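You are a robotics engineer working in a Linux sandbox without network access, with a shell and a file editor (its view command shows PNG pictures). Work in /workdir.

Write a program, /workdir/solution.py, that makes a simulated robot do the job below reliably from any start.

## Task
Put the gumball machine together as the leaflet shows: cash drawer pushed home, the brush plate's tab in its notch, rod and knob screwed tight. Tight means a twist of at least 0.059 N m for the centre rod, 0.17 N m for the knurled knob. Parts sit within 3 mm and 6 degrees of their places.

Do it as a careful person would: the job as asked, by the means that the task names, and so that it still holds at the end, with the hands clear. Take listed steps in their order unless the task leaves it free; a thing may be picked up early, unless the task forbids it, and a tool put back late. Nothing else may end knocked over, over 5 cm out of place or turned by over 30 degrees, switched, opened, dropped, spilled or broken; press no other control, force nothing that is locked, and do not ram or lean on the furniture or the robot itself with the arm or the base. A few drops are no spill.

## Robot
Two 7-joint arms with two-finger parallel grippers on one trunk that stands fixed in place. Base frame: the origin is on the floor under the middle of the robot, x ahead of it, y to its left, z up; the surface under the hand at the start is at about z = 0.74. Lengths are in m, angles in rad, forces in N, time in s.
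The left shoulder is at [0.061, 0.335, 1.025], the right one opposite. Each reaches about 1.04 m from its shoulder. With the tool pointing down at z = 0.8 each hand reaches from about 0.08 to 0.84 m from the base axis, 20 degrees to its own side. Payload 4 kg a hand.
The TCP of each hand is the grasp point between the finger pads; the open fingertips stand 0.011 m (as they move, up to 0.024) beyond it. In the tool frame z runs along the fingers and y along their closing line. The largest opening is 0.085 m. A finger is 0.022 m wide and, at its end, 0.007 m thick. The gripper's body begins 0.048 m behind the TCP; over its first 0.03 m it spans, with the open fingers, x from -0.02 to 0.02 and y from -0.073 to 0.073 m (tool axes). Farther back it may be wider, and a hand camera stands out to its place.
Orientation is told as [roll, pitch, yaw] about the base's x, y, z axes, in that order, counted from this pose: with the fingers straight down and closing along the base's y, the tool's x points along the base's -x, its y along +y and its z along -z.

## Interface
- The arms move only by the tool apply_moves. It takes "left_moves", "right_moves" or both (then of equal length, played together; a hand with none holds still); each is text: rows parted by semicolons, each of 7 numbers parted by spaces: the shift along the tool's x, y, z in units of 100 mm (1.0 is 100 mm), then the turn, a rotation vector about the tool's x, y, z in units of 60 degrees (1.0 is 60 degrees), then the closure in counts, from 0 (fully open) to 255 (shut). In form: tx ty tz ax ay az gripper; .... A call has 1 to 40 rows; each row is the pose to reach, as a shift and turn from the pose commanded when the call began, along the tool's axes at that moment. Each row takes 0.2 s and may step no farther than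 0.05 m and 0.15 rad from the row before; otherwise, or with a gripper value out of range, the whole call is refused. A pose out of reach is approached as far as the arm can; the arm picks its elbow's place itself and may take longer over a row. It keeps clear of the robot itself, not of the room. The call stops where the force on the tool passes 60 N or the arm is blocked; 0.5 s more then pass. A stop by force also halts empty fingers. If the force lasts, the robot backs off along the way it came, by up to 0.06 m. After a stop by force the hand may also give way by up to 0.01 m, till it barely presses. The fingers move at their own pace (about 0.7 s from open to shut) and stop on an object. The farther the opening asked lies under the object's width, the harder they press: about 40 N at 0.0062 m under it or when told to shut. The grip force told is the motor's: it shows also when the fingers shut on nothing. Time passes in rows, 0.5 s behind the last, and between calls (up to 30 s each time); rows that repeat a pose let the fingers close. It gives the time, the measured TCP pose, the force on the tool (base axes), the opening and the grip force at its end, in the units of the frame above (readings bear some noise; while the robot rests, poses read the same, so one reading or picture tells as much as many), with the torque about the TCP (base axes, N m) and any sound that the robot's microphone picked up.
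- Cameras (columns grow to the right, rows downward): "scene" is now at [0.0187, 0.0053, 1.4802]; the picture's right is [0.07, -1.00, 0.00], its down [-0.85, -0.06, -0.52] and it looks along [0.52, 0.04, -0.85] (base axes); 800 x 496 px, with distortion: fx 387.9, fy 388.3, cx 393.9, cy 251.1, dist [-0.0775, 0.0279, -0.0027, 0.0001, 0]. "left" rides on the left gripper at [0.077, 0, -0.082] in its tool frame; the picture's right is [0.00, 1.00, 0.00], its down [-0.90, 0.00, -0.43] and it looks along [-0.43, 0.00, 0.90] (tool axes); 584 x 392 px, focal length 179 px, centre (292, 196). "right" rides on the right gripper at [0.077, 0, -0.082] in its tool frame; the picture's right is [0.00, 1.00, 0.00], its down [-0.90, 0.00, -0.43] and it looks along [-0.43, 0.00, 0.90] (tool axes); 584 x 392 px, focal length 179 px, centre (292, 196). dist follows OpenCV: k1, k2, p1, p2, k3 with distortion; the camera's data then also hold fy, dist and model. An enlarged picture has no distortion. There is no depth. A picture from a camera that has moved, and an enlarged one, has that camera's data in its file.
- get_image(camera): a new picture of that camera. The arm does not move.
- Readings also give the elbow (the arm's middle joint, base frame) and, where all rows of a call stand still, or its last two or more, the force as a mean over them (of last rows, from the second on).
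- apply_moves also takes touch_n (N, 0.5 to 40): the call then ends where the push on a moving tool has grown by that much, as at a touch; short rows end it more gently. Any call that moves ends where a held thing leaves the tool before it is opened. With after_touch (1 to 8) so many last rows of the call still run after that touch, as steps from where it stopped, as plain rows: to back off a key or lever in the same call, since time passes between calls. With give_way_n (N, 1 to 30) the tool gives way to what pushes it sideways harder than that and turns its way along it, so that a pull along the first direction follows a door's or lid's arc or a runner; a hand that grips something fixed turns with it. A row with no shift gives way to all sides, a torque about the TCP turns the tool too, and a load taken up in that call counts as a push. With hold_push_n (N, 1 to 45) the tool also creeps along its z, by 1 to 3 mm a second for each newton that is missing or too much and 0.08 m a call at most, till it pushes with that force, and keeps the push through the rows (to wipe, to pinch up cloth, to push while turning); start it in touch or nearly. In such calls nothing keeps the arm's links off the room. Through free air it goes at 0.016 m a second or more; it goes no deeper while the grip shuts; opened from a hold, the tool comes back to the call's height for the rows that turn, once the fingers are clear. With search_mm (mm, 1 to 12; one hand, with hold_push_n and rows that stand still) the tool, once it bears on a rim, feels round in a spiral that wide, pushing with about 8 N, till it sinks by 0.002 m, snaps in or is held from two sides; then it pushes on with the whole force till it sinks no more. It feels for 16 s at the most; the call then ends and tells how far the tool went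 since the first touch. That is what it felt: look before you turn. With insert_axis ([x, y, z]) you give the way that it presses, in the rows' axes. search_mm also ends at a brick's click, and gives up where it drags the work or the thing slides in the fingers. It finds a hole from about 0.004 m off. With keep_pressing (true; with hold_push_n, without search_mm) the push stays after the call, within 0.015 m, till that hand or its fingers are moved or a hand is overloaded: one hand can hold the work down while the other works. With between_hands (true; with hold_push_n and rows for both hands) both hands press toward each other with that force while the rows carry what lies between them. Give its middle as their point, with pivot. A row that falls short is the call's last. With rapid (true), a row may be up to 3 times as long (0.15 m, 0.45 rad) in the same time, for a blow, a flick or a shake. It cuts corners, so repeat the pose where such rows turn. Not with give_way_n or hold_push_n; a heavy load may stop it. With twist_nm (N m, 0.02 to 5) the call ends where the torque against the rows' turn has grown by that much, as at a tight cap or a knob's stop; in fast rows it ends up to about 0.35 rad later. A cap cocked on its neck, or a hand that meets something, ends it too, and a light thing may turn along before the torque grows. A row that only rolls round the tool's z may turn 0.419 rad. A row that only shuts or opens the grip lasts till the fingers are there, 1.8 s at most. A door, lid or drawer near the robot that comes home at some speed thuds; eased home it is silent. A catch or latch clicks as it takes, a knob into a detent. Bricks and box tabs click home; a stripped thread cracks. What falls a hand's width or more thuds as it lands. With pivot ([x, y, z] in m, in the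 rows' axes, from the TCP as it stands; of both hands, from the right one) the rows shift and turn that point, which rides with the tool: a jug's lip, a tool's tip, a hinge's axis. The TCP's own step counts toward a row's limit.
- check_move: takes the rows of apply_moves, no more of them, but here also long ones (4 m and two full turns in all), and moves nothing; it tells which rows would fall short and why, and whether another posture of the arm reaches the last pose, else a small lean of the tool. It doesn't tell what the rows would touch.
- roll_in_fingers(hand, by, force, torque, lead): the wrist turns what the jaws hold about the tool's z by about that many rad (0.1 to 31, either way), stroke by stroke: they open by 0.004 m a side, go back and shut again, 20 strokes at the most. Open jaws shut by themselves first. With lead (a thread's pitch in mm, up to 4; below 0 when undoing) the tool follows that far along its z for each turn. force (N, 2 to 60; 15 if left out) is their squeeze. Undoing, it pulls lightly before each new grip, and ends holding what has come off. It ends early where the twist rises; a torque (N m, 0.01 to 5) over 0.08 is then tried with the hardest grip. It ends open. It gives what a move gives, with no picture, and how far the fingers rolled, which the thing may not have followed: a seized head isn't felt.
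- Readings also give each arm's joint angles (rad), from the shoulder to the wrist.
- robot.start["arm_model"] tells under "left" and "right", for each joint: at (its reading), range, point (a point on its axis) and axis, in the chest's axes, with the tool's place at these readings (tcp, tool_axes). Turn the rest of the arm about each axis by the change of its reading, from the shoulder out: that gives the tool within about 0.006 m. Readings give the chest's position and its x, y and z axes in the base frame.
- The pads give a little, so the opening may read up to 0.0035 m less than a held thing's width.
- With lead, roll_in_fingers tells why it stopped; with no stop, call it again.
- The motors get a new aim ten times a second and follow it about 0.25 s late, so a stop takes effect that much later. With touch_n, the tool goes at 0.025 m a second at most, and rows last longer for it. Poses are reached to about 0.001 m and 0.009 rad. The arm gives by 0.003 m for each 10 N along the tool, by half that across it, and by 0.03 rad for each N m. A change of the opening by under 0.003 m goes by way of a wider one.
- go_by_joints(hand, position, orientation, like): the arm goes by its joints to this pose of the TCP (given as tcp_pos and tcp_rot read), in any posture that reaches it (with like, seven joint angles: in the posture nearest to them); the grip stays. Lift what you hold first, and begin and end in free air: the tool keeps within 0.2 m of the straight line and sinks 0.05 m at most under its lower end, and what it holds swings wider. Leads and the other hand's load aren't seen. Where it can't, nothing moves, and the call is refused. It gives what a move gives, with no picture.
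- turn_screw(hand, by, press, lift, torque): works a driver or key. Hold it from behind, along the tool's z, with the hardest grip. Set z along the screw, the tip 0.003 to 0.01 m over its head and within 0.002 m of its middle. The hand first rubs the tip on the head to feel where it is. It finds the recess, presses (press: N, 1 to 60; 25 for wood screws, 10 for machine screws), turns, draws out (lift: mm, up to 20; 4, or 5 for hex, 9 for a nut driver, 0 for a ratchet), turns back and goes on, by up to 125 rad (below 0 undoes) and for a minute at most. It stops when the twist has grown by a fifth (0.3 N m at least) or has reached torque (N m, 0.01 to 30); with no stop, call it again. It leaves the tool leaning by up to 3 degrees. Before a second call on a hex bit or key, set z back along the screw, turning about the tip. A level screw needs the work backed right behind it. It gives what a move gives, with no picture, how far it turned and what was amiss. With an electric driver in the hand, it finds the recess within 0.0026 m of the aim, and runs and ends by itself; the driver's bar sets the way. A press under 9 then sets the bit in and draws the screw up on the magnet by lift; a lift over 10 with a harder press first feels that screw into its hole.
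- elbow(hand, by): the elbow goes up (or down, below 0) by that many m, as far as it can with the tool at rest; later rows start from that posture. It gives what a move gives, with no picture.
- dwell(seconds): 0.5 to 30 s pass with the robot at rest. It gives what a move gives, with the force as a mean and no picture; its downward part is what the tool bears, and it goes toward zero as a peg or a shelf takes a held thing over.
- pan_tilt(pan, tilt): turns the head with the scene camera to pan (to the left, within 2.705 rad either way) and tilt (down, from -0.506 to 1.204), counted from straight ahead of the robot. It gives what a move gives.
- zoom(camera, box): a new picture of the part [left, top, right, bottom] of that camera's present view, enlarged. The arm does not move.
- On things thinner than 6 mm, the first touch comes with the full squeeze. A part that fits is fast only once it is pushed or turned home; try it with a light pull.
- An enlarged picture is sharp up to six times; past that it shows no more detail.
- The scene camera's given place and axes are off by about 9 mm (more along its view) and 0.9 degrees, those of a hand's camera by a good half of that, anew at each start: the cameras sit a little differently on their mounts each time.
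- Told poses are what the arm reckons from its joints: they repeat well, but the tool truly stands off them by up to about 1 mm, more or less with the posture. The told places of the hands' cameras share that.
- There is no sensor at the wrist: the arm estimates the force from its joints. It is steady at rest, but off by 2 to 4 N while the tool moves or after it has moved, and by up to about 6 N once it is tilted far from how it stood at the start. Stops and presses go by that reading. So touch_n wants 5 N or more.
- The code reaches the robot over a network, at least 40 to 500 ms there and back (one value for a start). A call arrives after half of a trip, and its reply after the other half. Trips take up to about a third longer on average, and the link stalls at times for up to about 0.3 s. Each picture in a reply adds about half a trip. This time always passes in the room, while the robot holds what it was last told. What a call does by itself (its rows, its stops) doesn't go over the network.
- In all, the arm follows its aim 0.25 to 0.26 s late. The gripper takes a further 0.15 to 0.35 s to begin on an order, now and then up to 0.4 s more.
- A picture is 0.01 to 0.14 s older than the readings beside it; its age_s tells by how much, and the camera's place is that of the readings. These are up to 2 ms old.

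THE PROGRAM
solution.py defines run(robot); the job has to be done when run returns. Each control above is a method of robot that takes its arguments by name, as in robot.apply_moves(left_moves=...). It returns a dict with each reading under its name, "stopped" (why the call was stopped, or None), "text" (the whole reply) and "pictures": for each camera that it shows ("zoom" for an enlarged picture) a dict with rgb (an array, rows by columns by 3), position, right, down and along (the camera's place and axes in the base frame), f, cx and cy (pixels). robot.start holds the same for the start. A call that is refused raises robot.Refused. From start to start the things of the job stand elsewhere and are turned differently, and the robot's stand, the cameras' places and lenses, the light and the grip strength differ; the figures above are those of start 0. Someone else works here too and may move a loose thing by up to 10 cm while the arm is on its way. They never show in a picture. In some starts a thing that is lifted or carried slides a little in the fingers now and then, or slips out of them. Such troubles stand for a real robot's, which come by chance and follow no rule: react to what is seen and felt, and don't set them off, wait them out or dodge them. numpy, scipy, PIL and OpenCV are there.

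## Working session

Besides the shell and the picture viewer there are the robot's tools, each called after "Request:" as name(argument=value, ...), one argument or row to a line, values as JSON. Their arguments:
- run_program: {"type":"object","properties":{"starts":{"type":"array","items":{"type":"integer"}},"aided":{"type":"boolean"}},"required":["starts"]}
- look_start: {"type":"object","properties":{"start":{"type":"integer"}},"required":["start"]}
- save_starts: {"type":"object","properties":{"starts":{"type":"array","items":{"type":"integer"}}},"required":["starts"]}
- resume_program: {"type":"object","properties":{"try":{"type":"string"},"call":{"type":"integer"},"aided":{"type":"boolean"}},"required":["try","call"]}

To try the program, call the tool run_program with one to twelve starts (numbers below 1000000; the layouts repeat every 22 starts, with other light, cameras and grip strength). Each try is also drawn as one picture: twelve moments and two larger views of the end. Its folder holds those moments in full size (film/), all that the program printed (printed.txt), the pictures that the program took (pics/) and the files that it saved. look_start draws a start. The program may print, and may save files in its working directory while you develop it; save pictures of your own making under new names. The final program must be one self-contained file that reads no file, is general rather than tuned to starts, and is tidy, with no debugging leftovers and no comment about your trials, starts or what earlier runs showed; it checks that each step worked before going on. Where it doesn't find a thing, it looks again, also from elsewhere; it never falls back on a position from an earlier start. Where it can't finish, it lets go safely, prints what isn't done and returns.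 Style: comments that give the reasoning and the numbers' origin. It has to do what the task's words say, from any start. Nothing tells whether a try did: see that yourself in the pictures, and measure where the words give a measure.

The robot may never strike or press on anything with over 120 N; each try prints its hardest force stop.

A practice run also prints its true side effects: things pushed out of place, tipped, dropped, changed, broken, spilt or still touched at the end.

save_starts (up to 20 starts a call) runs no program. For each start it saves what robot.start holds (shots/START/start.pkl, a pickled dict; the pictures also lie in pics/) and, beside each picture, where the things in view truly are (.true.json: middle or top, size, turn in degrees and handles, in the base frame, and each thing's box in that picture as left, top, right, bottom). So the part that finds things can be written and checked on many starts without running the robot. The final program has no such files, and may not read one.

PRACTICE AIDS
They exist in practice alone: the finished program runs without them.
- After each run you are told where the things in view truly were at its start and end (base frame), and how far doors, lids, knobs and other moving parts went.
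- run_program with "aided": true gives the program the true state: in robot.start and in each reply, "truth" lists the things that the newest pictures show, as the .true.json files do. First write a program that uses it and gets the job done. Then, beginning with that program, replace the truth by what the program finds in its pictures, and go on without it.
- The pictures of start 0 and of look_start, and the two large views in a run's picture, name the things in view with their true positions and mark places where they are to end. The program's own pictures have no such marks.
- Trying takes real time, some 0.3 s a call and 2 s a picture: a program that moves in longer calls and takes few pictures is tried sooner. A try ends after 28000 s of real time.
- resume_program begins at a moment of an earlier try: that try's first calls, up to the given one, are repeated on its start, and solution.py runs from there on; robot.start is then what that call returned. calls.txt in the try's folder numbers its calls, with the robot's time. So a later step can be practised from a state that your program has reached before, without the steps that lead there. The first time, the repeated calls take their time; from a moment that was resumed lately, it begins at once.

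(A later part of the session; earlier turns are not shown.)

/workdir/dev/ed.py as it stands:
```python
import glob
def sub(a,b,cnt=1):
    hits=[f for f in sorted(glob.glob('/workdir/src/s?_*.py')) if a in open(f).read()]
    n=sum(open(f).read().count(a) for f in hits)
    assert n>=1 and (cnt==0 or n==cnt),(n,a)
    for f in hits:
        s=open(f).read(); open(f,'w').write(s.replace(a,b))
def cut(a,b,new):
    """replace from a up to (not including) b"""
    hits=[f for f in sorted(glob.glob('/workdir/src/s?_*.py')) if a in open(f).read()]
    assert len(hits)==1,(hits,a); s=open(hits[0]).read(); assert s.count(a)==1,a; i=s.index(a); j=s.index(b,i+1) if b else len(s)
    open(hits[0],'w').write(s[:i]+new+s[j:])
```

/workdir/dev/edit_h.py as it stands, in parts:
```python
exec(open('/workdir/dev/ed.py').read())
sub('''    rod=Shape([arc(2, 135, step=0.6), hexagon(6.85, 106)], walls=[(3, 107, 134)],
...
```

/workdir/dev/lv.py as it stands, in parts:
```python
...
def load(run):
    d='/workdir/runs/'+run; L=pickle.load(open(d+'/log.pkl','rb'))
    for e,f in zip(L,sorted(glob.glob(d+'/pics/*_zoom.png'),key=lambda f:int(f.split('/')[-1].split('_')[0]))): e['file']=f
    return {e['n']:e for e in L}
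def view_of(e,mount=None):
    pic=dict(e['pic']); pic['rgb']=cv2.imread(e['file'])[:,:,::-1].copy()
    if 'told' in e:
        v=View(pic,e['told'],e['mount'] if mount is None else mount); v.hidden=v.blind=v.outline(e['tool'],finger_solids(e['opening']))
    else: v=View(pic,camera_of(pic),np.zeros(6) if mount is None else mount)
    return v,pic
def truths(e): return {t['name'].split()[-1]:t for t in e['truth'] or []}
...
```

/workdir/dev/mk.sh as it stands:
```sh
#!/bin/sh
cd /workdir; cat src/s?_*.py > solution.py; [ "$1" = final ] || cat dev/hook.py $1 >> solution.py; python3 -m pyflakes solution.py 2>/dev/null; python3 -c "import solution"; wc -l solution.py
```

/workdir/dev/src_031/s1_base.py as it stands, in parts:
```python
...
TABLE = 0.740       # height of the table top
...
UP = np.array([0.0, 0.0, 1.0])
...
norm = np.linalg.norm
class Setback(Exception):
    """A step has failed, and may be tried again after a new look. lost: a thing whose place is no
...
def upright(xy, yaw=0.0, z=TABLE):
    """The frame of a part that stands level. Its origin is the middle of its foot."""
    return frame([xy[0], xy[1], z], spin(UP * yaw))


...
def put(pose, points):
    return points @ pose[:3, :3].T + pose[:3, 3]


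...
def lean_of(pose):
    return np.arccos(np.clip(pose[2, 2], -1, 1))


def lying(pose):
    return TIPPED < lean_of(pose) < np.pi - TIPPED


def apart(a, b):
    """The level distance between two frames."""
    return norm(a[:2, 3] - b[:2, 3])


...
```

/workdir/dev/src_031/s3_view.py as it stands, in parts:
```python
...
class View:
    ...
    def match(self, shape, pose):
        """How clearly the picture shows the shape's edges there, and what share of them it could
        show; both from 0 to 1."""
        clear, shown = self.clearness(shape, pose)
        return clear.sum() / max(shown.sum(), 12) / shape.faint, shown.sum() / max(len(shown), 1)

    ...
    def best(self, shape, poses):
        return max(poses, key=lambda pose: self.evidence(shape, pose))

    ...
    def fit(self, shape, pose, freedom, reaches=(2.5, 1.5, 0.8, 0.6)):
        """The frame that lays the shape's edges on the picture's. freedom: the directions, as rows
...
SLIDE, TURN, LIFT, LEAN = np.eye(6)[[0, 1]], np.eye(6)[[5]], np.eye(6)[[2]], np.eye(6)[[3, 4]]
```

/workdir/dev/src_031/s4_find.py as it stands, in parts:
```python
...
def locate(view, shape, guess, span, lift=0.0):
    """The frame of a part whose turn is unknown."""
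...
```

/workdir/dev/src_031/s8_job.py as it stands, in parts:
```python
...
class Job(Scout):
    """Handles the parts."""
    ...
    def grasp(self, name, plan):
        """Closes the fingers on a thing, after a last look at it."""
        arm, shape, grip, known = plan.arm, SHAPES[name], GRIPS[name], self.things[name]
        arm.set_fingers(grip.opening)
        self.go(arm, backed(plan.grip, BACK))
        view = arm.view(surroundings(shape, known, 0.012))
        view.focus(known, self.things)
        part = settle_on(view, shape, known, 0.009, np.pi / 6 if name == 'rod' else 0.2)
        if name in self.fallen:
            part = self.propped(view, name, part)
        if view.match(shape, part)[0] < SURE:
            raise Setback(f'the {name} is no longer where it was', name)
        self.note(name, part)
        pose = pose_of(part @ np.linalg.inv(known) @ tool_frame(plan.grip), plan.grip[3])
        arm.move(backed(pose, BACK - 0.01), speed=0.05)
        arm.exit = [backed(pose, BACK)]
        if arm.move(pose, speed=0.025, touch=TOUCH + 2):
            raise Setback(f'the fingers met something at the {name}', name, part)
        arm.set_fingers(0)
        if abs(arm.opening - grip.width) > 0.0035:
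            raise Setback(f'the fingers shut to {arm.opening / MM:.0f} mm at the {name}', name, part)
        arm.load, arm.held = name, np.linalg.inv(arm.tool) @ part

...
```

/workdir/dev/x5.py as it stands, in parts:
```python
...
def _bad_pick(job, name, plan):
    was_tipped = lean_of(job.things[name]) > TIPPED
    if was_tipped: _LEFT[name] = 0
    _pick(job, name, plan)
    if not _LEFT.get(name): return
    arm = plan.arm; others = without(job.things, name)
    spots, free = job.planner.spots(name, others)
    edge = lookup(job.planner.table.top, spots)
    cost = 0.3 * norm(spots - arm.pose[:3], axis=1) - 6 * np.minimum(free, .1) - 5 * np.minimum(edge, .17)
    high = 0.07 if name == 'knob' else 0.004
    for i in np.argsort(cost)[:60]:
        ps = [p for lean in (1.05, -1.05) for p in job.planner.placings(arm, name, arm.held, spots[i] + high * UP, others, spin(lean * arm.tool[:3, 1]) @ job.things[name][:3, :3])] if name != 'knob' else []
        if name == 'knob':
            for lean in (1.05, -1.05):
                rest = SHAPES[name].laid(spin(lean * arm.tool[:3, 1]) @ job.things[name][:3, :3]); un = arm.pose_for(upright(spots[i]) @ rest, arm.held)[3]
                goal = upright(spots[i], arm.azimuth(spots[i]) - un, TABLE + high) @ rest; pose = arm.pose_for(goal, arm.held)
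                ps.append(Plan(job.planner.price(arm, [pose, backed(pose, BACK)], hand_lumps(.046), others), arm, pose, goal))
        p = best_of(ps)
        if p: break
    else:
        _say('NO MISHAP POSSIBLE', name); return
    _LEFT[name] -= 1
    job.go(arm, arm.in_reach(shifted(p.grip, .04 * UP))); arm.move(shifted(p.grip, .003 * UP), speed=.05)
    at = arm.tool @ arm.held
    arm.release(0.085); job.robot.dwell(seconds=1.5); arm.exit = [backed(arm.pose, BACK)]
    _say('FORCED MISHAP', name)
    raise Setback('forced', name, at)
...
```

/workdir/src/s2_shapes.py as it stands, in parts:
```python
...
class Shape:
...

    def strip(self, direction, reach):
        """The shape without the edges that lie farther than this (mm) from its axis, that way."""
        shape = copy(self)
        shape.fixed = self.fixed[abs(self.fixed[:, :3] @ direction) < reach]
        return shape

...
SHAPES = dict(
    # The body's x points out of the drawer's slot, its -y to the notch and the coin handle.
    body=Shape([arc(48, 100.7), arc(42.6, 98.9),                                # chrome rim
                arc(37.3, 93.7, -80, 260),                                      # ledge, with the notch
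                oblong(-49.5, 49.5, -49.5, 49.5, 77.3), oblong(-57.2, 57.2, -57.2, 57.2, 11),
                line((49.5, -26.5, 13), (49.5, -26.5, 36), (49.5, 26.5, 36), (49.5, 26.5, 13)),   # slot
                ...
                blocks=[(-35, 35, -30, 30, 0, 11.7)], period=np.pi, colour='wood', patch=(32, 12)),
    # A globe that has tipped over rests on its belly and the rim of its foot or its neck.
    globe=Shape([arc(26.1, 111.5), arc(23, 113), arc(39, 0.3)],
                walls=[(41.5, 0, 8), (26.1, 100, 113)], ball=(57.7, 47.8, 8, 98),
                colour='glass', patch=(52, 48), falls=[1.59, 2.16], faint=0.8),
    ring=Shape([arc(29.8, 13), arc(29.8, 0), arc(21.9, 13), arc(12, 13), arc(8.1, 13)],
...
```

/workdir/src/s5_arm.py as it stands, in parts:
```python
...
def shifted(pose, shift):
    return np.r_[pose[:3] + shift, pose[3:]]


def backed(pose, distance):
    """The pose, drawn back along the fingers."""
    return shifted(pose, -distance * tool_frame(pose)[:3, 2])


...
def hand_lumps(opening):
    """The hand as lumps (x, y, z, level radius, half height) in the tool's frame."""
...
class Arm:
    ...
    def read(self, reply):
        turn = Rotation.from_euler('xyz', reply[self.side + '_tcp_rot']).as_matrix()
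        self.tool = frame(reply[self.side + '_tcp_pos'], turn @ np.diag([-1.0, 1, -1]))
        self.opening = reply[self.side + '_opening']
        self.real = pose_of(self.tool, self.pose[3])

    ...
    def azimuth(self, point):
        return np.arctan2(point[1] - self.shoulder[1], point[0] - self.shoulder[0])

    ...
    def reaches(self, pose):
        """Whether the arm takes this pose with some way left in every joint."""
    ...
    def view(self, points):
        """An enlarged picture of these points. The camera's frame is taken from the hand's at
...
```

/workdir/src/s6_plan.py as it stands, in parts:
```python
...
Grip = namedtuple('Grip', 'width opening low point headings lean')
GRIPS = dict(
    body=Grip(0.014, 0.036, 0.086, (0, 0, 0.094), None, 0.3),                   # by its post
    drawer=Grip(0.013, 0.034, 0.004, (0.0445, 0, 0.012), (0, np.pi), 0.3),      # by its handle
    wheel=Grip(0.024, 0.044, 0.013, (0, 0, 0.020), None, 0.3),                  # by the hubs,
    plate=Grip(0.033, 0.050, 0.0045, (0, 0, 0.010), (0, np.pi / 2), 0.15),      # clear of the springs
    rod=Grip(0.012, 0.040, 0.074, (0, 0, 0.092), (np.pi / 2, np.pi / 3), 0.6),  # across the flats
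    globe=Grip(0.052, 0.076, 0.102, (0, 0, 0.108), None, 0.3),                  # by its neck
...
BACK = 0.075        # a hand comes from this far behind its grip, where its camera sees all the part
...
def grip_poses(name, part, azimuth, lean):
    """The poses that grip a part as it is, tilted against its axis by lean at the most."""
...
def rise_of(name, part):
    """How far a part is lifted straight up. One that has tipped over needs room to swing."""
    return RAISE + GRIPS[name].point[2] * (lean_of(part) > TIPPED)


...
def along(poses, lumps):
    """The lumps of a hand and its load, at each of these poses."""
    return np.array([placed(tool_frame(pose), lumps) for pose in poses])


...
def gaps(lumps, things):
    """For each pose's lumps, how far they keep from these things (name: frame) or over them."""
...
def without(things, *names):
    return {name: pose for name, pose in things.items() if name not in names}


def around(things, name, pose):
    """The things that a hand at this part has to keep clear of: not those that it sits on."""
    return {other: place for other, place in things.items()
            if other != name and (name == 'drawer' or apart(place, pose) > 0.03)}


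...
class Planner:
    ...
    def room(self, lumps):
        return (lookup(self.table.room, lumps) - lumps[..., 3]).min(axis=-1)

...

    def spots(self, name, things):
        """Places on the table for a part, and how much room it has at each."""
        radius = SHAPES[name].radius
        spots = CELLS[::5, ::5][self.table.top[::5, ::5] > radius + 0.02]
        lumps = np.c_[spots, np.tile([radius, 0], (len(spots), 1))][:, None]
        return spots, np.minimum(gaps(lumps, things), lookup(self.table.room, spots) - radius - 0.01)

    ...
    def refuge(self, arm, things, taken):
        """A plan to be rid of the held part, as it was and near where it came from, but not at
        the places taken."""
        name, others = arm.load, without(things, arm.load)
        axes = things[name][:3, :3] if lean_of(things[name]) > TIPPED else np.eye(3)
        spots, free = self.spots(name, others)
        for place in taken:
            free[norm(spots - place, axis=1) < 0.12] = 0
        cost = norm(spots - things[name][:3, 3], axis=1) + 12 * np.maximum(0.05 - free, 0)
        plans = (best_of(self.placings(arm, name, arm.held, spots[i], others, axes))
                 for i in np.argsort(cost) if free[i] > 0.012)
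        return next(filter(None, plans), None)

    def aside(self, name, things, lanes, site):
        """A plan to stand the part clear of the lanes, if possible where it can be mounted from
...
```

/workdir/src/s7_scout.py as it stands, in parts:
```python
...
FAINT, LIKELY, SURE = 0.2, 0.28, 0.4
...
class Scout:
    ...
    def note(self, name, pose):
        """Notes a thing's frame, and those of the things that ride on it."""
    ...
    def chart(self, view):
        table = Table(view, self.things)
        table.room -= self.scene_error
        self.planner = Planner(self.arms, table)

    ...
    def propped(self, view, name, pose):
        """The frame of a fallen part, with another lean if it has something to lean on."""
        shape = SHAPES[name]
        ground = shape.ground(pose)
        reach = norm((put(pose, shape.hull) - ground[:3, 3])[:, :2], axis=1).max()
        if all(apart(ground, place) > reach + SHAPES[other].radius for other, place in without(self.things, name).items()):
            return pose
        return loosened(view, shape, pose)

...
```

```bash
cd /workdir; grep -B8 -A6 "plate is no longer" runs/038_start33/printed.txt | cut -c1-150; grep -A3 "GRASP globe left h 0.93" runs/038_start31/printed.txt | cut -c1-150 | head -30; grep -A22 "GRASP globe left h -1.91" runs/038_start33/printed.txt | cut -c1-150; python3 dev/lv.py 038_start31 2 262 266; cp pics/m1.png pics/m2.png; cat > dev/t10.py <<'E'
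exec(open('/workdir/dev/lv.py').read())
class R: start=pickle.load(open('/workdir/shots/0/start.pkl','rb'))
def state(run,n):
    job=Job(R); L=load(run); S=pickle.load(open('/workdir/runs/'+run+'/states.pkl','rb'))
    a,b=pickle.loads(S[n]); vars(job).update(a)
    for arm,x in zip(job.arms,b): vars(arm).update(x)
    e=[e for k,e in L.items() if e['cam']=='scene' and k<=n][-1]
    v,pic=view_of(e,job.scene_mount); job.chart(v)
    return job,L
if sys.argv[0].endswith('t10.py'):
    job,L=state(sys.argv[1],int(sys.argv[2])); name=sys.argv[3]; P=job.planner; th=job.things; part=th[name]
    np.set_printoptions(precision=2)
    print({k:v[:2,3] for k,v in th.items()},part[:3,2])
    for arm in job.arms:
        for pose in grip_poses(name,part,arm.azimuth(part[:3,3]),np.inf):
            poses = [pose, backed(pose, BACK / 2), backed(pose, BACK), shifted(pose, rise_of(name, part) * UP)]
            sw=along(poses,np.r_[hand_lumps(GRIPS[name].opening), hand_lumps(GRIPS[name].width)])
            over = sw[..., 2] - sw[..., 4] - TABLE - 0.005 * (sw[..., 4] > 0.015)
            if over.min()>-.02: print(arm.side,pose,[int(arm.reaches(p)) for p in poses],'gap %.3f room %.3f over %.4f'%(gaps(sw,around(th,name,part)).min(),P.room(sw).min(),over.min()))
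    print(P.aside(name,th,np.zeros((0,5)),th['body']))
E
python3 dev/t10.py 038_start30 214 rod;  python3 dev/t10.py 038_start28 307 globe
```

```text
[27 69s]   measure ring m 0.84/1.00 lean 0.0 err [ 1.2 -4.7 -2.3] tt0
[30 74s]   measure plate m 0.89/1.00 lean 0.0 err [ 3.5 -2.9 -0.9] y-0.2 tt0
[30 74s]   inspected plate True err [ 3.5 -2.9  0. ] y-0.2 tt0
[33 79s]   measure globe m 0.73/1.00 lean 0.0 err [ 4.5 -1.  -0.7] tt0
[36 86s]   measure knob m 0.46/1.00 lean 0.0 err [  1.7  -4.5 -19.3] tt0
[37 90s]   MOVED plate [-48. -23.   0.] yaw -5.0 tilt 0
[38 91s]   MOVED plate [-21. -10.   0.] yaw -1.0 tilt 0
[39 91s]   calibrate plate m 0.03/0.39 lean 0.0 err [47.7 52.5 41.5] y-4.2 tt0
Trying again: the plate is no longer where it was.
[39 91s] DOUBT plate 
[44 105s]   measure plate m 0.70/1.00 lean 0.0 err [ 3.2 -3.2 -0.8] y142.5 tt0
[44 105s]   inspected plate True err [ 3.2 -3.2  0. ] y0.1 tt0
[63 152s] calibrated left [-1.6  4.3 -0.2  1.6 -1.9  5. ]
[83 206s] calibrated right [ 2.6 -4.7 -2.6 -9.7  4.9 -2.5]
[85 212s] scene [  7.6  -6.2  12.5 -16.5  15.8  -1.1] | body [-0.  -0.2  0. ] y0.0 rod [ 0.3 -0.1  0. ] y0.0 block [ 0.3 -0.1  0. ] y0.0 lid [-0.3  0.
[262 739s] GRASP globe left h 0.93 t 0.02 cost 0.62
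[266 747s]   grasp globe m 0.37/1.00 lean 91.1 err [33.5 46.5 79.6] tt91
Trying again: the globe is no longer where it was.
[266 747s] DOUBT globe 
--
[271 760s] GRASP globe left h 0.93 t 0.02 cost 0.62
[275 768s]   grasp globe m 0.38/1.00 lean 91.1 err [33.1 45.2 79.6] tt91
Trying again: the globe is no longer where it was.
[275 768s] DOUBT globe 
--
[289 802s] GRASP globe left h 0.93 t 0.02 cost 0.62
[293 810s]   grasp globe m 0.32/1.00 lean 91.1 err [33.9 46.4 79.6] tt91
Trying again: the globe is no longer where it was.
[293 810s] DOUBT globe 
--
[298 824s] GRASP globe left h 0.93 t 0.02 cost 0.62
[302 831s]   grasp globe m 0.38/1.00 lean 91.1 err [33.5 46.2 79.6] tt91
Trying again: the globe is no longer where it was.
[302 831s] DOUBT globe 
--
[307 845s] GRASP globe left h 0.93 t 0.02 cost 0.62
[311 853s]   grasp globe m 0.38/1.00 lean 91.1 err [33.8 45.9 79.6] tt91
Trying again: the globe is no longer where it was.
[311 853s] DOUBT globe 
--
[316 866s] GRASP globe left h 0.93 t 0.02 cost 0.62
[320 874s]   grasp globe m 0.40/1.00 lean 91.1 err [33.7 46.1 79.6] tt91
[323 881s]   opening 51.7
[327 890s]   look_in_hand globe m 0.12/0.62 lean 90.9 err [49.3 27.8 79.4] tt91
[292 846s] GRASP globe left h -1.91 t -0.67 cost 1.83
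[296 858s]   grasp globe m 0.45/0.97 lean 91.1 err [17.6 50.6 79.6] tt91
[299 864s]   opening 51.7
[304 881s]   look_in_hand globe m 0.31/0.38 lean 0.2 err [-0.5 -2.1  4.8] tt1
[304 881s]   look_in_hand globe m 0.70/0.41 lean 0.9 err [0.4 1.1 1.9] tt1
[304 881s]   held: grip point at [-8.1 -0.  20.2] lean 0.9
[306 886s]   lowered short 0.5 off [0.2 1.2] F [ 0.5 -1.3  6. ]
[308 890s] DOUBT globe dropped from [620. 380. 740.]
[313 910s]   measure_fallen globe m 0.68/1.00 lean 0.0 err [0.  0.5 0. ] tt0
[313 910s]   fallen globe mid [620.  380.5 796.5] lean 0.0 true [620. 380. 796.] 0
[313 910s] GRASP globe left h 0.08 t 0.00 cost 0.00
[317 916s]   grasp globe m 0.83/1.00 lean 0.0 err [0.  0.6 0. ] tt0
[320 923s]   opening 50.3
[324 934s]   look_in_hand globe m 0.55/0.72 lean 0.3 err [ 0.5 -0.4  0. ] tt0
[324 934s]   look_in_hand globe m 0.56/0.72 lean 0.3 err [ 0.5 -0.3  0. ] tt0
[324 934s]   held: grip point at [ 0.2 -0.1 14.7] lean 0.3
[326 936s]   sight body m 0.63/1.00 lean 0.0 err [0.1 0.2 0. ] y-0.4 tt0
[329 946s]   lowered short -0.1 off [ 0.6 -0.1] F [ 0.  -0.2  1.3]
[333 950s]   sits_right globe m 0.78/1.00 lean 0.0 err [-0.5  0.2  0. ] tt0
[338 962s]   measure knob m 0.64/1.00 lean 0.0 err [ 0.1 -0.4  0. ] tt0
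[338 962s] GRASP ring left h -0.93 t 0.00 cost 0.00
[342 969s]   grasp ring m 0.85/1.00 lean 0.0 err [ 0.1 -0.5  0. ] tt0
[345 976s]   opening 59.7
{'body': array([0.69, 0.28]), 'rod': array([ 0.56, -0.06]), 'block': array([0.66, 0.05]), 'lid': array([ 0.58, -0.2 ]), 'wheel': array([0.69, 0.28]), 'drawer': array([0.67, 0.28]), 'ring': array([0.72, 0.15]), 'plate': array([0.69, 0.28]), 'globe': array([0.67, 0.51]), 'knob': array([0.51, 0.07])} [0.42 0.91 0.  ]
left [ 0.6   0.03  0.77 -2.    0.92 -0.  ] [1, 1, 1, 1] gap -0.000 room 0.095 over 0.0021
left [ 0.6   0.03  0.77 -2.    0.65  0.  ] [1, 1, 1, 1] gap -0.002 room 0.134 over 0.0023
left [ 0.6   0.03  0.77 -2.    0.45  0.  ] [1, 1, 1, 1] gap -0.002 room 0.169 over 0.0021
left [ 0.6   0.02  0.77 -2.    0.    0.  ] [1, 1, 1, 1] gap -0.001 room 0.244 over 0.0005
left [ 0.6   0.03  0.77  1.14 -0.92 -0.  ] [1, 1, 1, 1] gap -0.006 room 0.095 over -0.0145
left [ 0.6   0.03  0.77  1.14 -0.65 -0.  ] [1, 1, 1, 1] gap -0.002 room 0.134 over 0.0023
left [ 0.6   0.03  0.77  1.14 -0.45 -0.  ] [1, 1, 1, 1] gap -0.002 room 0.169 over 0.0021
left [ 0.6   0.02  0.77  1.14 -0.   -0.  ] [1, 1, 1, 1] gap -0.001 room 0.232 over 0.0005
right [ 0.6   0.03  0.77 -2.    0.92 -0.  ] [0, 0, 0, 0] gap -0.000 room 0.095 over 0.0021
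right [ 0.6   0.03  0.77 -2.    0.65  0.  ] [0, 0, 0, 0] gap -0.002 room 0.134 over 0.0023
right [ 0.6   0.03  0.77 -2.    0.45  0.  ] [0, 0, 0, 0] gap -0.002 room 0.169 over 0.0021
right [ 0.6   0.02  0.77 -2.    0.    0.  ] [0, 0, 0, 0] gap -0.001 room 0.244 over 0.0005
right [ 0.6   0.03  0.77  1.14 -0.92 -0.  ] [0, 0, 0, 0] gap -0.006 room 0.095 over -0.0145
right [ 0.6   0.03  0.77  1.14 -0.65 -0.  ] [0, 0, 0, 0] gap -0.002 room 0.134 over 0.0023
right [ 0.6   0.03  0.77  1.14 -0.45 -0.  ] [0, 0, 0, 0] gap -0.002 room 0.169 over 0.0021
right [ 0.6   0.02  0.77  1.14 -0.   -0.  ] [1, 1, 1, 1] gap -0.001 room 0.232 over 0.0005
None
{'body': array([0.58, 0.09]), 'rod': array([0.58, 0.09]), 'block': array([ 0.6, -0.1]), 'lid': array([ 0.74, -0.33]), 'wheel': array([0.58, 0.09]), 'drawer': array([0.57, 0.11]), 'ring': array([ 0.76, -0.09]), 'plate': array([0.58, 0.09]), 'globe': array([0.61, 0.31]), 'knob': array([0.44, 0.02])} [-0.28 -0.78 -0.56]
left [0.57 0.21 0.76 1.22 1.24 0.  ] [1, 1, 1, 1] gap -0.059 room 0.228 over -0.0033
left [0.57 0.21 0.77 1.22 1.04 0.  ] [1, 1, 1, 1] gap -0.039 room 0.228 over 0.0064
left [0.57 0.22 0.77 1.22 0.59 0.  ] [1, 1, 1, 1] gap -0.011 room 0.222 over 0.0089
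left [ 0.57  0.22  0.77 -1.92 -0.59 -0.  ] [1, 1, 1, 1] gap -0.020 room 0.222 over 0.0089
right [ 0.57  0.21  0.76  1.22  1.24 -0.  ] [0, 0, 0, 0] gap -0.059 room 0.228 over -0.0033
right [ 0.57  0.21  0.77  1.22  1.04 -0.  ] [0, 0, 0, 0] gap -0.039 room 0.228 over 0.0064
right [ 0.57  0.22  0.77  1.22  0.59 -0.  ] [1, 1, 1, 1] gap -0.011 room 0.222 over 0.0089
right [ 0.57  0.22  0.77 -1.92 -0.59 -0.  ] [0, 0, 0, 0] gap -0.020 room 0.222 over 0.0089
None
```

View /workdir/pics/m2.png

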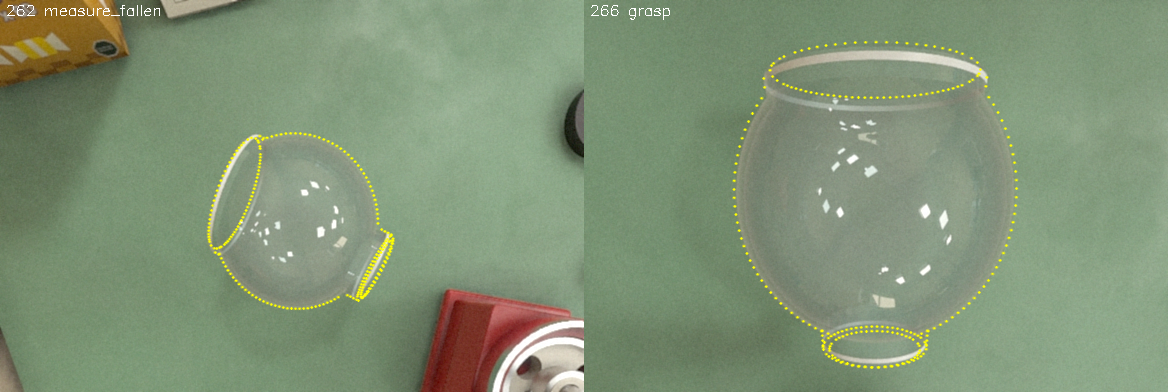

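```bash
cd /workdir; python3 - <<'E'
exec(open('/workdir/dev/ed.py').read())
sub('''    # A globe that has tipped over rests on its belly and the rim of its foot or its neck.''','''    # A globe that has tipped over rests anywhere on its belly, at most till its neck touches.''')
sub("falls=[1.59, 2.16]","falls=[1.27, 1.59, 1.9, 2.16]")
sub('''        shape = SHAPES[name]
        ground = shape.ground(pose)
        reach = norm(''','''        shape = SHAPES[name]
        if shape.ball and lying(pose):
            return view.fit(shape, pose, np.r_[SLIDE, LIFT, np.c_[np.zeros((2, 3)), pose[:3, :2].T]], (4, 2.5, 1.5, 0.8))
        ground = shape.ground(pose)
        reach = norm(''')
sub('''with another lean if it has something to lean on."""''','''with another lean if it is round or has something to lean on."""''')
sub('''        if view.match(shape, part)[0] < SURE:
            raise Setback(f'the {name} is no longer where it was', name)
        self.note(name, part)''','''        if view.match(shape, part)[0] < (LIKELY if lying(part) else SURE):
            raise Setback(f'the {name} is no longer where it was', name)
        self.note(name, part)''')
sub('''    def spots(self, name, things):
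        """Places on the table for a part, and how much room it has at each."""
        radius = SHAPES[name].radius
''','''    def spots(self, radius, things):
        """Places on the table for a part of this radius, and how much room it has at each."""
''')
sub('''        spots, free = self.spots(name, others)
        for place in taken:''','''        spots, free = self.spots(SHAPES[name].spread(things[name]), others)
        for place in taken:''')
sub('''        spots, free = self.spots(name, others)
        free = np.minimum(free, self.spots(name, {'body': site})[1] - 0.01)''','''        spots, free = self.spots(shape.spread(part), others)
        free = np.minimum(free, self.spots(shape.radius, {'body': site})[1] - 0.01)''')
sub('''    def strip(self, direction, reach):''','''    def spread(self, pose):
        """How far the part reaches over the ground from its middle."""
        return norm((put(pose, self.hull) - put(pose, self.middle))[:, :2], axis=1).max()

    def strip(self, direction, reach):''')
sub('''        ground = shape.ground(pose)
        reach = norm((put(pose, shape.hull) - ground[:3, 3])[:, :2], axis=1).max()
        if all(apart(ground, place) > reach + SHAPES[other].radius for other, place in without(self.things, name).items()):
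''','''        if all(apart(shape.ground(pose), place) > shape.spread(pose) + SHAPES[other].radius
               for other, place in without(self.things, name).items()):
''')
sub("rod=Grip(0.012, 0.040,","rod=Grip(0.012, 0.032,")
s=open('dev/x5.py').read().replace("job.planner.spots(name, others)","job.planner.spots(SHAPES[name].radius, others)").replace("for lean in (1.05, -1.05):\n","for lean in (1.05, -1.05, .8, -.8):\n").replace("[:60]","[:200]"); open('dev/x5.py','w').write(s)
E
cat > dev/v19.py <<'E'
exec(open('/workdir/dev/t10.py').read())
sh=SHAPES['globe']
for run,ns in (('038_start28',(275,280,310)),('038_start31',(262,266,320,405,411)),('038_start33',(292,296))):
    for n in ns:
        job,L=state(run,n); v,pic=view_of(L[n]); t=truths(L[n])['globe']; g=upright(np.array(t['centre'])+.008)
        t0=time.time(); p=v.best(sh,(job.propped(v,'globe',locate(v,sh,g@rest,.03)) for rest in sh.rests))
        print(run,n,L[n]['why'],np.round(v.match(sh,p),2),put(p,sh.middle)*1000,'%.1f'%np.degrees(lean_of(p)),'true',t['centre'],t['tilt'],'%.1fs'%(time.time()-t0))
E
python3 dev/v19.py; python3 dev/t10.py 038_start30 214 rod | tail -8; python3 dev/t10.py 038_start30 192 rod | tail -8;
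```

```text
038_start28 275 measure_fallen [0.7 1. ] [607.635 319.953 799.671] 70.0 true [0.608, 0.32, 0.8] 73 2.0s
038_start28 280 measure_fallen [0.71 1.  ] [607.406 320.074 799.484] 69.9 true [0.608, 0.32, 0.8] 73 2.1s
038_start28 310 measure_fallen [0.64 1.  ] [591.935 269.412 792.105] 125.0 true [0.593, 0.27, 0.793] 124 2.0s
038_start31 262 measure_fallen [0.63 1.  ] [658.889 233.272 796.086] 88.4 true [0.66, 0.233, 0.796] 91 1.9s
038_start31 266 grasp [0.59 1.  ] [659.401 233.481 795.621] 92.5 true [0.66, 0.233, 0.796] 91 1.9s
038_start31 320 grasp [0.6 1. ] [659.37  233.418 795.559] 92.3 true [0.66, 0.233, 0.796] 91 1.9s
038_start31 405 measure_fallen [0.66 1.  ] [668.619 269.295 794.595] 110.9 true [0.67, 0.269, 0.795] 109 1.8s
038_start31 411 measure_fallen [0.72 1.  ] [668.668 269.526 793.739] 110.2 true [0.67, 0.269, 0.795] 109 1.8s
038_start33 292 measure_fallen [0.58 1.  ] [609.47  326.916 796.313] 88.5 true [0.61, 0.327, 0.796] 91 2.0s
038_start33 296 grasp [0.65 0.98] [609.209 326.462 795.967] 89.7 true [0.61, 0.327, 0.796] 91 2.2s
right [ 0.6   0.03  0.77 -2.    0.92 -0.  ] [0, 0, 0, 0] gap 0.002 room 0.095 over 0.0021
right [ 0.6   0.03  0.77 -2.    0.65  0.  ] [0, 0, 0, 0] gap -0.000 room 0.134 over 0.0023
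right [ 0.6   0.03  0.77 -2.    0.45  0.  ] [0, 0, 0, 0] gap -0.001 room 0.169 over 0.0021
right [ 0.6   0.02  0.77 -2.    0.    0.  ] [0, 0, 0, 0] gap 0.001 room 0.244 over 0.0005
right [ 0.6   0.03  0.77  1.14 -0.92 -0.  ] [0, 0, 0, 0] gap -0.006 room 0.095 over -0.0145
right [ 0.6   0.03  0.77  1.14 -0.65 -0.  ] [0, 0, 0, 0] gap -0.000 room 0.134 over 0.0023
right [ 0.6   0.03  0.77  1.14 -0.45 -0.  ] [0, 0, 0, 0] gap -0.001 room 0.169 over 0.0021
right [ 0.6   0.02  0.77  1.14 -0.   -0.  ] [1, 1, 1, 1] gap 0.001 room 0.232 over 0.0005
right [ 0.69 -0.06  0.77 -1.81  0.92  0.  ] [0, 0, 0, 0] gap 0.017 room 0.071 over 0.0021
right [ 0.69 -0.06  0.77 -1.81  0.65  0.  ] [0, 0, 0, 0] gap 0.026 room 0.100 over 0.0023
right [ 0.69 -0.07  0.77 -1.81  0.45  0.  ] [0, 0, 0, 0] gap 0.034 room 0.122 over 0.0021
right [ 0.69 -0.07  0.77 -1.81  0.    0.  ] [1, 1, 1, 1] gap 0.056 room 0.124 over 0.0005
right [ 0.69 -0.06  0.77  1.33 -0.92 -0.  ] [0, 0, 0, 0] gap 0.006 room 0.071 over -0.0145
right [ 0.69 -0.06  0.77  1.33 -0.65 -0.  ] [0, 0, 0, 0] gap 0.016 room 0.100 over 0.0023
right [ 0.69 -0.07  0.77  1.33 -0.45 -0.  ] [0, 0, 0, 0] gap 0.034 room 0.121 over 0.0021
right [ 0.69 -0.07  0.77  1.33 -0.   -0.  ] [1, 1, 1, 1] gap 0.056 room 0.124 over 0.0005Traceback (most recent call last):
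  File "/workdir/dev/t10.py", line 20, in <module>
    print(P.aside(name,th,np.zeros((0,5)),th['body']))
          ~~~~~~~^^^^^^^^^^^^^^^^^^^^^^^^^^^^^^^^^^^^
  File "<string>", line 321, in aside
ValueError: operands could not be broadcast together with shapes (551,) (947,) 
Traceback (most recent call last):
  File "/workdir/dev/t10.py", line 20, in <module>
    print(P.aside(name,th,np.zeros((0,5)),th['body']))
          ~~~~~~~^^^^^^^^^^^^^^^^^^^^^^^^^^^^^^^^^^^^
  File "<string>", line 321, in aside
ValueError: operands could not be broadcast together with shapes (552,) (949,) 
```

```bash
cd /workdir; python3 - <<'E'
exec(open('/workdir/dev/ed.py').read())
sub("self.spots(shape.radius, {'body': site})","self.spots(shape.spread(part), {'body': site})")
E
python3 dev/t10.py 038_start30 192 rod | tail -5; sh dev/mk.sh
```

```text
right [ 0.69 -0.07  0.77  1.33 -0.   -0.  ] [1, 1, 1, 1] gap 0.056 room 0.124 over 0.0005
Plan(cost=np.float64(1.985247971661636), arm=<__main__.Arm object at 0x7f444c3330e0>, grip=array([ 0.69, -0.06,  0.77, -1.81,  0.65,  0.  ]), goal=array([[-0.46,  0.89,  0.  ,  0.52],
       [-0.89, -0.46,  0.  , -0.06],
       [ 0.  ,  0.  ,  1.  ,  0.74],
       [ 0.  ,  0.  ,  0.  ,  1.  ]]))
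2274 solution.py
```

Request:
run_program(
  starts=[44,45,46,47,48,49,50,51,52,53,54,55],
  aided=true,
)

```text
start 44: the program ran to its end; ended at 1160 s after 347 calls; force stops 0; side effects: none; picture: runs/039_start44/film.png
truly, at the start (base frame, m): gumball machine body middle [0.649, 0.014, 0.797], turned 161.0 degrees; cash drawer middle [0.473, -0.191, 0.752], turned -130.0 degrees; dispensing wheel middle [0.516, 0.016, 0.753], turned -88.0 degrees; brush plate middle [0.476, 0.242, 0.747], turned 79.0 degrees; machine globe middle [0.61, 0.256, 0.796], turned 8.0 degrees; top ring middle [0.412, 0.029, 0.746], turned -136.0 degrees; machine lid middle [0.542, -0.306, 0.753], turned -93.0 degrees; centre rod middle [0.658, -0.124, 0.819], turned -93.0 degrees; knurled knob middle [0.751, -0.27, 0.749], turned 4.0 degrees; peg block middle [0.658, -0.124, 0.753], turned -93.0 degrees; gumball refill carton middle [0.88, -0.315, 0.89], turned -91.0 degrees
truly, at the end (base frame, m): gumball machine body middle [0.573, 0.055, 0.797], turned 159.0 degrees; cash drawer middle [0.548, 0.057, 0.764], turned 159.0 degrees; dispensing wheel middle [0.571, 0.049, 0.831], turned -64.0 degrees; brush plate middle [0.572, 0.052, 0.836], turned 159.0 degrees; machine globe middle [0.571, 0.049, 0.89], turned -14.0 degrees; top ring middle [0.571, 0.049, 0.944], turned -125.0 degrees; machine lid middle [0.571, 0.049, 0.958], turned -60.0 degrees; centre rod middle [0.571, 0.049, 0.912], turned -54.0 degrees; knurled knob middle [0.571, 0.049, 0.98], turned -55.0 degrees; gumball refill carton middle [0.88, -0.315, 0.89], turned -91.0 degrees; toffee carton middle [0.88, 0.425, 0.89], turned -93.0 degrees
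0.7  0.5] tt0
[271 787s]   look_in_hand ring m 0.69/0.68 lean 0.2 err [-0.4  0.7  0.5] tt0
[271 787s]   held: grip point at [-0.7 -0.  13.3] lean 0.2
[273 789s]   sight rod m 0.71/0.93 lean 0.0 err [-0.7  0.8  0. ] y2.0 tt0
[276 795s]   lowered short -0.4 off [0.3 0.2] F [0.7 0.  1.7]
[278 800s]   lowered short 0.3 off [ 0.6 -0.5] F [-0.5  1.4  3.3]
[282 804s]   sits_right ring m 0.66/1.00 lean 0.0 err [-0.4  0.3 -0.5] tt0
[284 809s] GRASP lid right h 0.06 t 0.00 cost 0.00
[288 817s]   grasp lid m 0.87/1.00 lean 0.0 err [-0.9  0.1  0. ] tt0
[291 824s]   opening 21.8
[295 832s]   look_in_hand lid m 0.71/0.73 lean 0.2 err [-0.4 -0.1 -0.5] tt0
[295 832s]   look_in_hand lid m 0.82/0.74 lean 0.2 err [-0.1  0.1 -0.5] tt0
[295 832s]   held: grip point at [-0.4 -0.  20.1] lean 0.2
[297 834s]   sight rod m 0.79/1.00 lean 0.0 err [-0.7  0.2  0. ] y0.1 tt0
[299 841s]   lowered short -0.5 off [0.6 0.1] F [0.9 0.2 1.3]
[303 845s]   sits_right lid m 0.79/1.00 lean 0.0 err [0.  0.4 0. ] tt0
[305 850s] GRASP knob right h 2.49 t 0.00 cost 0.29
[310 865s]   grasp knob m 0.68/1.00 lean 0.0 err [0.1 0.6 0. ] tt0
[312 871s]   MOVED knob [-31.  82.   0.] yaw 4.0 tilt 0
Trying again: the fingers shut to 0 mm at the knob.
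[313 872s] DOUBT knob dropped from [ 751.1 -269.4  740. ]
[321 896s]   measure_fallen knob m 0.64/1.00 lean 0.0 err [-0.5  0.9  0. ] tt0
[321 896s]   fallen knob mid [ 719.5 -187.1  748.7] lean 0.0 true [ 720. -188.  749.] 0
[321 896s] GRASP knob right h -0.08 t 0.00 cost 0.00
[326 910s]   grasp knob m 0.69/1.00 lean 0.0 err [-0.8  0.4  0. ] tt0
[329 917s]   opening 24.4
[333 927s]   look_in_hand knob m 0.56/0.57 lean 0.1 err [-0.3  0.3  0.2] tt0
[333 927s]   look_in_hand knob m 0.58/0.57 lean 0.1 err [-0.2  0.3  0.2] tt0
[333 927s]   held: grip point at [-0.7  0.1 19.9] lean 0.1
[335 929s]   sight lid m 0.83/1.00 lean 0.0 err [0.4 0.2 0. ] tt0
[337 933s]   lowered short -0.5 off [-0.9 -0. ] F [-3.5 -0.1  2.7]
[338 994s]   rolled (13.998, False) z 263.4
[339 1055s]   rolled (13.963, False) z 261.2
[340 1123s]   ! roll_in_fingers it turns too hard, or the strokes slip, at about 0.23 N m []
[340 1123s]   rolled (9.809, False) z 260.3
[341 1137s]   rolled (0.297, True) z 260.4
[342 1149s]   rolled (0.035, True) z 260.5
[344 1153s]   JOINTS right [0.63, 1.0, -0.04, 0.13, 0.04, 2.01, 0.01] elbow [0.3481, -0.1251, 1.2541]
[346 1154s]   sits_right knob m 0.62/1.00 lean 0.0 err [-0.4  0.   0. ] tt0
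The gumball machine is put together.
[347 1159s] END real 1488s cpu 40s

start 45: the program ran to its end; ended at 1204 s after 353 calls; force stops 0; side effects: none; picture: runs/039_start45/film.png
truly, at the start (base frame, m): gumball machine body middle [0.656, 0.186, 0.797], turned 36.0 degrees; cash drawer middle [0.794, -0.173, 0.752], turned 28.0 degrees; dispensing wheel middle [0.82, 0.109, 0.753], turned -153.0 degrees; brush plate middle [0.539, 0.417, 0.747], turned -106.0 degrees; machine globe middle [0.704, 0.433, 0.796], turned -161.0 degrees; top ring middle [0.494, -0.059, 0.746], turned -124.0 degrees; machine lid middle [0.564, -0.193, 0.753], turned 100.0 degrees; centre rod middle [0.658, -0.033, 0.819], turned -120.0 degrees; knurled knob middle [0.496, -0.136, 0.749], turned 2.0 degrees; peg block middle [0.658, -0.033, 0.753], turned -120.0 degrees
truly, at the end (base frame, m): gumball machine body middle [0.656, 0.186, 0.797], turned 36.0 degrees; cash drawer middle [0.672, 0.204, 0.764], turned 36.0 degrees; dispensing wheel middle [0.653, 0.191, 0.831], turned -131.0 degrees; brush plate middle [0.653, 0.19, 0.836], turned 35.0 degrees; machine globe middle [0.652, 0.191, 0.89], turned -177.0 degrees; top ring middle [0.652, 0.19, 0.944], turned -96.0 degrees; machine lid middle [0.653, 0.19, 0.958], turned 132.0 degrees; centre rod middle [0.653, 0.191, 0.912], turned -104.0 degrees; knurled knob middle [0.653, 0.191, 0.98], turned -60.0 degrees; gumball refill carton middle [0.93, -0.265, 0.89], turned -91.0 degrees
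d: grip point at [ 0.7  0.1 12.8] lean 0.0
[275 830s]   sight rod m 0.77/0.93 lean 0.0 err [-0.2 -0.9  0. ] y-1.9 tt0
[278 836s]   lowered short 0.3 off [0.3 0.4] F [-0.4 -0.8  0.1]
[280 841s]   lowered short 0.4 off [-0.2 -0.2] F [-0.9 -1.   2.4]
[284 846s]   sits_right ring m 0.74/1.00 lean 0.0 err [ 0.6  0.1 -0.5] tt0
[286 850s] GRASP lid left h -0.81 t 0.15 cost 0.30
[290 860s]   grasp lid m 0.90/1.00 lean 0.0 err [ 0.6 -0.9  0. ] tt0
[293 867s]   opening 21.5
[297 878s]   look_in_hand lid m 0.73/0.74 lean 0.1 err [ 0.9 -0.6  0.1] tt0
[297 878s]   look_in_hand lid m 0.74/0.75 lean 0.1 err [ 1.  -0.7  0.1] tt0
[297 878s]   held: grip point at [-0.7  0.1 21.5] lean 0.1
[299 880s]   sight rod m 0.90/1.00 lean 0.0 err [ 0.  -0.9  0. ] y-0.1 tt0
[301 887s]   lowered short -0.2 off [ 0.2 -0.2] F [-0.9 -1.9  1.3]
[305 892s]   sits_right lid m 0.81/1.00 lean 0.0 err [ 0.3 -0.3  0. ] tt0
[307 896s] GRASP knob left h -0.83 t 0.00 cost 0.00
[311 906s]   grasp knob m 0.70/1.00 lean 0.0 err [ 0.4 -0.8  0. ] tt0
[314 913s]   opening 24.6
[318 923s]   look_in_hand knob m -0.09/0.56 lean 0.3 err [ 1.1 -1.1  3. ] tt0
[318 923s]   look_in_hand knob m 0.44/0.54 lean 0.3 err [ 2.6 -1.6  3. ] tt0
[318 923s]   held: grip point at [ 1.9  0.2 19.3] lean 0.3
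[320 925s]   sight lid m 0.79/1.00 lean 0.0 err [ 0.1 -0.2  0. ] tt0
Trying again: the knob sits askew in the fingers.
[320 925s] PUT BACK knob
[323 934s]   look_in_hand knob m 0.40/0.54 lean 0.1 err [ 1.7 -2.3  2.7] tt0
[323 934s]   look_in_hand knob m 0.44/0.54 lean 0.1 err [ 1.6 -2.4  2.7] tt0
[323 934s]   held: grip point at [ 1.9  0.2 19.3] lean 0.1
[325 939s]   lowered short 2.7 off [0.  0.2] F [ 0.6 -0.6  0.7]
[329 949s] GRASP knob left h -0.82 t 0.00 cost 0.00
[333 959s]   grasp knob m 0.70/1.00 lean 0.0 err [ 0.3 -0.4  0. ] tt0
[336 966s]   opening 24.2
[340 975s]   look_in_hand knob m 0.54/0.55 lean 0.2 err [ 0.1 -0.4 -0.1] tt0
[340 975s]   look_in_hand knob m 0.53/0.57 lean 0.2 err [ 0.1 -0.6 -0.1] tt0
[340 975s]   held: grip point at [-0.6  0.2 19.1] lean 0.2
[342 978s]   sight lid m 0.78/1.00 lean 0.0 err [ 0.2 -0.1  0. ] tt0
[344 982s]   lowered short -0.3 off [-0.4  0.1] F [-2.1 -0.1  0.3]
[345 1043s]   rolled (13.998, False) z 262.6
[346 1105s]   rolled (13.998, False) z 261.0
[347 1182s]   rolled (9.739, True) z 261.7
[348 1195s]   rolled (0.035, True) z 261.7
[352 1200s]   sits_right knob m 0.67/1.00 lean 0.0 err [ 0.4 -1.   0. ] tt0
The gumball machine is put together.
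[353 1204s] END real 1479s cpu 43s

start 46: the program ran to its end; ended at 1077 s after 328 calls; force stops 0; side effects: none; picture: runs/039_start46/film.png
truly, at the start (base frame, m): gumball machine body middle [0.607, 0.068, 0.797], turned -21.0 degrees; cash drawer middle [0.533, -0.076, 0.752], turned -20.0 degrees; dispensing wheel middle [0.51, 0.217, 0.753], turned -105.0 degrees; brush plate middle [0.596, 0.425, 0.747], turned 30.0 degrees; machine globe middle [0.691, 0.24, 0.796], turned -79.0 degrees; top ring middle [0.558, -0.301, 0.746], turned -35.0 degrees; machine lid middle [0.766, 0.039, 0.753], turned -136.0 degrees; centre rod middle [0.724, -0.158, 0.819], turned -125.0 degrees; knurled knob middle [0.644, -0.219, 0.749], turned -62.0 degrees
truly, at the end (base frame, m): gumball machine body middle [0.536, 0.052, 0.797], turned -25.0 degrees; cash drawer middle [0.56, 0.047, 0.764], turned -25.0 degrees; dispensing wheel middle [0.538, 0.058, 0.831], turned -121.0 degrees; brush plate middle [0.538, 0.055, 0.836], turned -25.0 degrees; machine globe middle [0.538, 0.057, 0.89], turned -47.0 degrees; top ring middle [0.539, 0.058, 0.944], turned -1.0 degrees; machine lid middle [0.538, 0.058, 0.958], turned -128.0 degrees; centre rod middle [0.538, 0.058, 0.912], turned -52.0 degrees; knurled knob middle [0.538, 0.058, 0.98], turned -138.0 degrees; gumball refill carton middle [0.88, -0.315, 0.89], turned -91.0 degrees; toffee carton middle [0.88, 0.425, 0.89], turned -93.0 degrees
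an 0.0 err [0.  0.5 0. ] tt0
[248 723s]   opening 59.2
[252 732s]   look_in_hand ring m 0.69/0.83 lean 0.1 err [0.2 0.  0.3] tt0
[252 732s]   look_in_hand ring m 0.75/0.83 lean 0.1 err [ 0.2 -0.1  0.3] tt0
[252 732s]   held: grip point at [-0.2  0.1 13.7] lean 0.1
[254 734s]   sight rod m 0.66/1.00 lean 0.0 err [ 0.2 -0.6  0. ] y-0.3 tt0
[257 740s]   lowered short 0.0 off [0.6 0.4] F [ 0.  -0.7  0.6]
[259 744s]   lowered short 0.1 off [0.6 0.5] F [-0.5 -1.6  4.9]
[263 748s]   sits_right ring m 0.74/1.00 lean 0.0 err [-0.5 -0.3 -0.5] tt0
[265 753s] ASIDE lid
[265 753s] GRASP lid left h -0.70 t 0.30 cost 0.77
[269 762s]   grasp lid m 0.90/1.00 lean 0.0 err [0.2 0.6 0. ] tt0
[272 769s]   opening 21.8
[276 774s]   look_in_hand lid m 0.42/0.70 lean 0.1 err [-0.5  0.5 -0.2] tt0
[276 774s]   look_in_hand lid m 0.90/0.70 lean 0.1 err [ 0.2  0.4 -0.2] tt0
[276 774s]   held: grip point at [-2.8 -0.  23. ] lean 0.1
[278 778s]   lowered short -0.3 off [ 0.6 -0.4] F [-2.1 -1.2  4.5]
[282 786s] GRASP lid left h -0.25 t 0.00 cost 0.00
[286 793s]   grasp lid m 0.85/1.00 lean 0.0 err [0.3 0.8 0. ] tt0
[289 799s]   opening 21.5
[293 806s]   look_in_hand lid m 0.67/0.74 lean 0.3 err [ 0.2 -0.1 -0.1] tt0
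[293 806s]   look_in_hand lid m 0.79/0.74 lean 0.3 err [ 0.5 -0.3 -0.1] tt0
[293 806s]   held: grip point at [ 0.1  0.1 19.9] lean 0.3
[295 808s]   sight rod m 0.97/1.00 lean 0.0 err [ 0.2 -0.1  0. ] y0.5 tt0
[297 814s]   lowered short -0.1 off [ 0.3 -0.5] F [-2.3 -1.2  3. ]
[301 818s]   sits_right lid m 0.80/1.00 lean 0.0 err [0.5 0.5 0. ] tt0
[303 823s] GRASP knob right h 0.20 t 0.00 cost 0.00
[307 830s]   grasp knob m 0.74/1.00 lean 0.0 err [0.7 0.  0. ] tt0
[310 837s]   opening 24.4
[314 845s]   look_in_hand knob m 0.31/0.57 lean 0.3 err [ 0.2 -0.3 -0.2] tt1
[314 845s]   look_in_hand knob m 0.60/0.57 lean 0.3 err [-0.1 -0.8 -0.2] tt1
[314 845s]   held: grip point at [-0.6  0.2 19. ] lean 0.3
[316 846s]   sight lid m 0.83/1.00 lean 0.0 err [0.4 0.5 0. ] tt0
[318 850s]   lowered short -0.3 off [-0.  -0.2] F [-1.1 -1.7  4.4]
[319 911s]   rolled (13.998, False) z 262.5
[320 973s]   rolled (13.998, False) z 259.9
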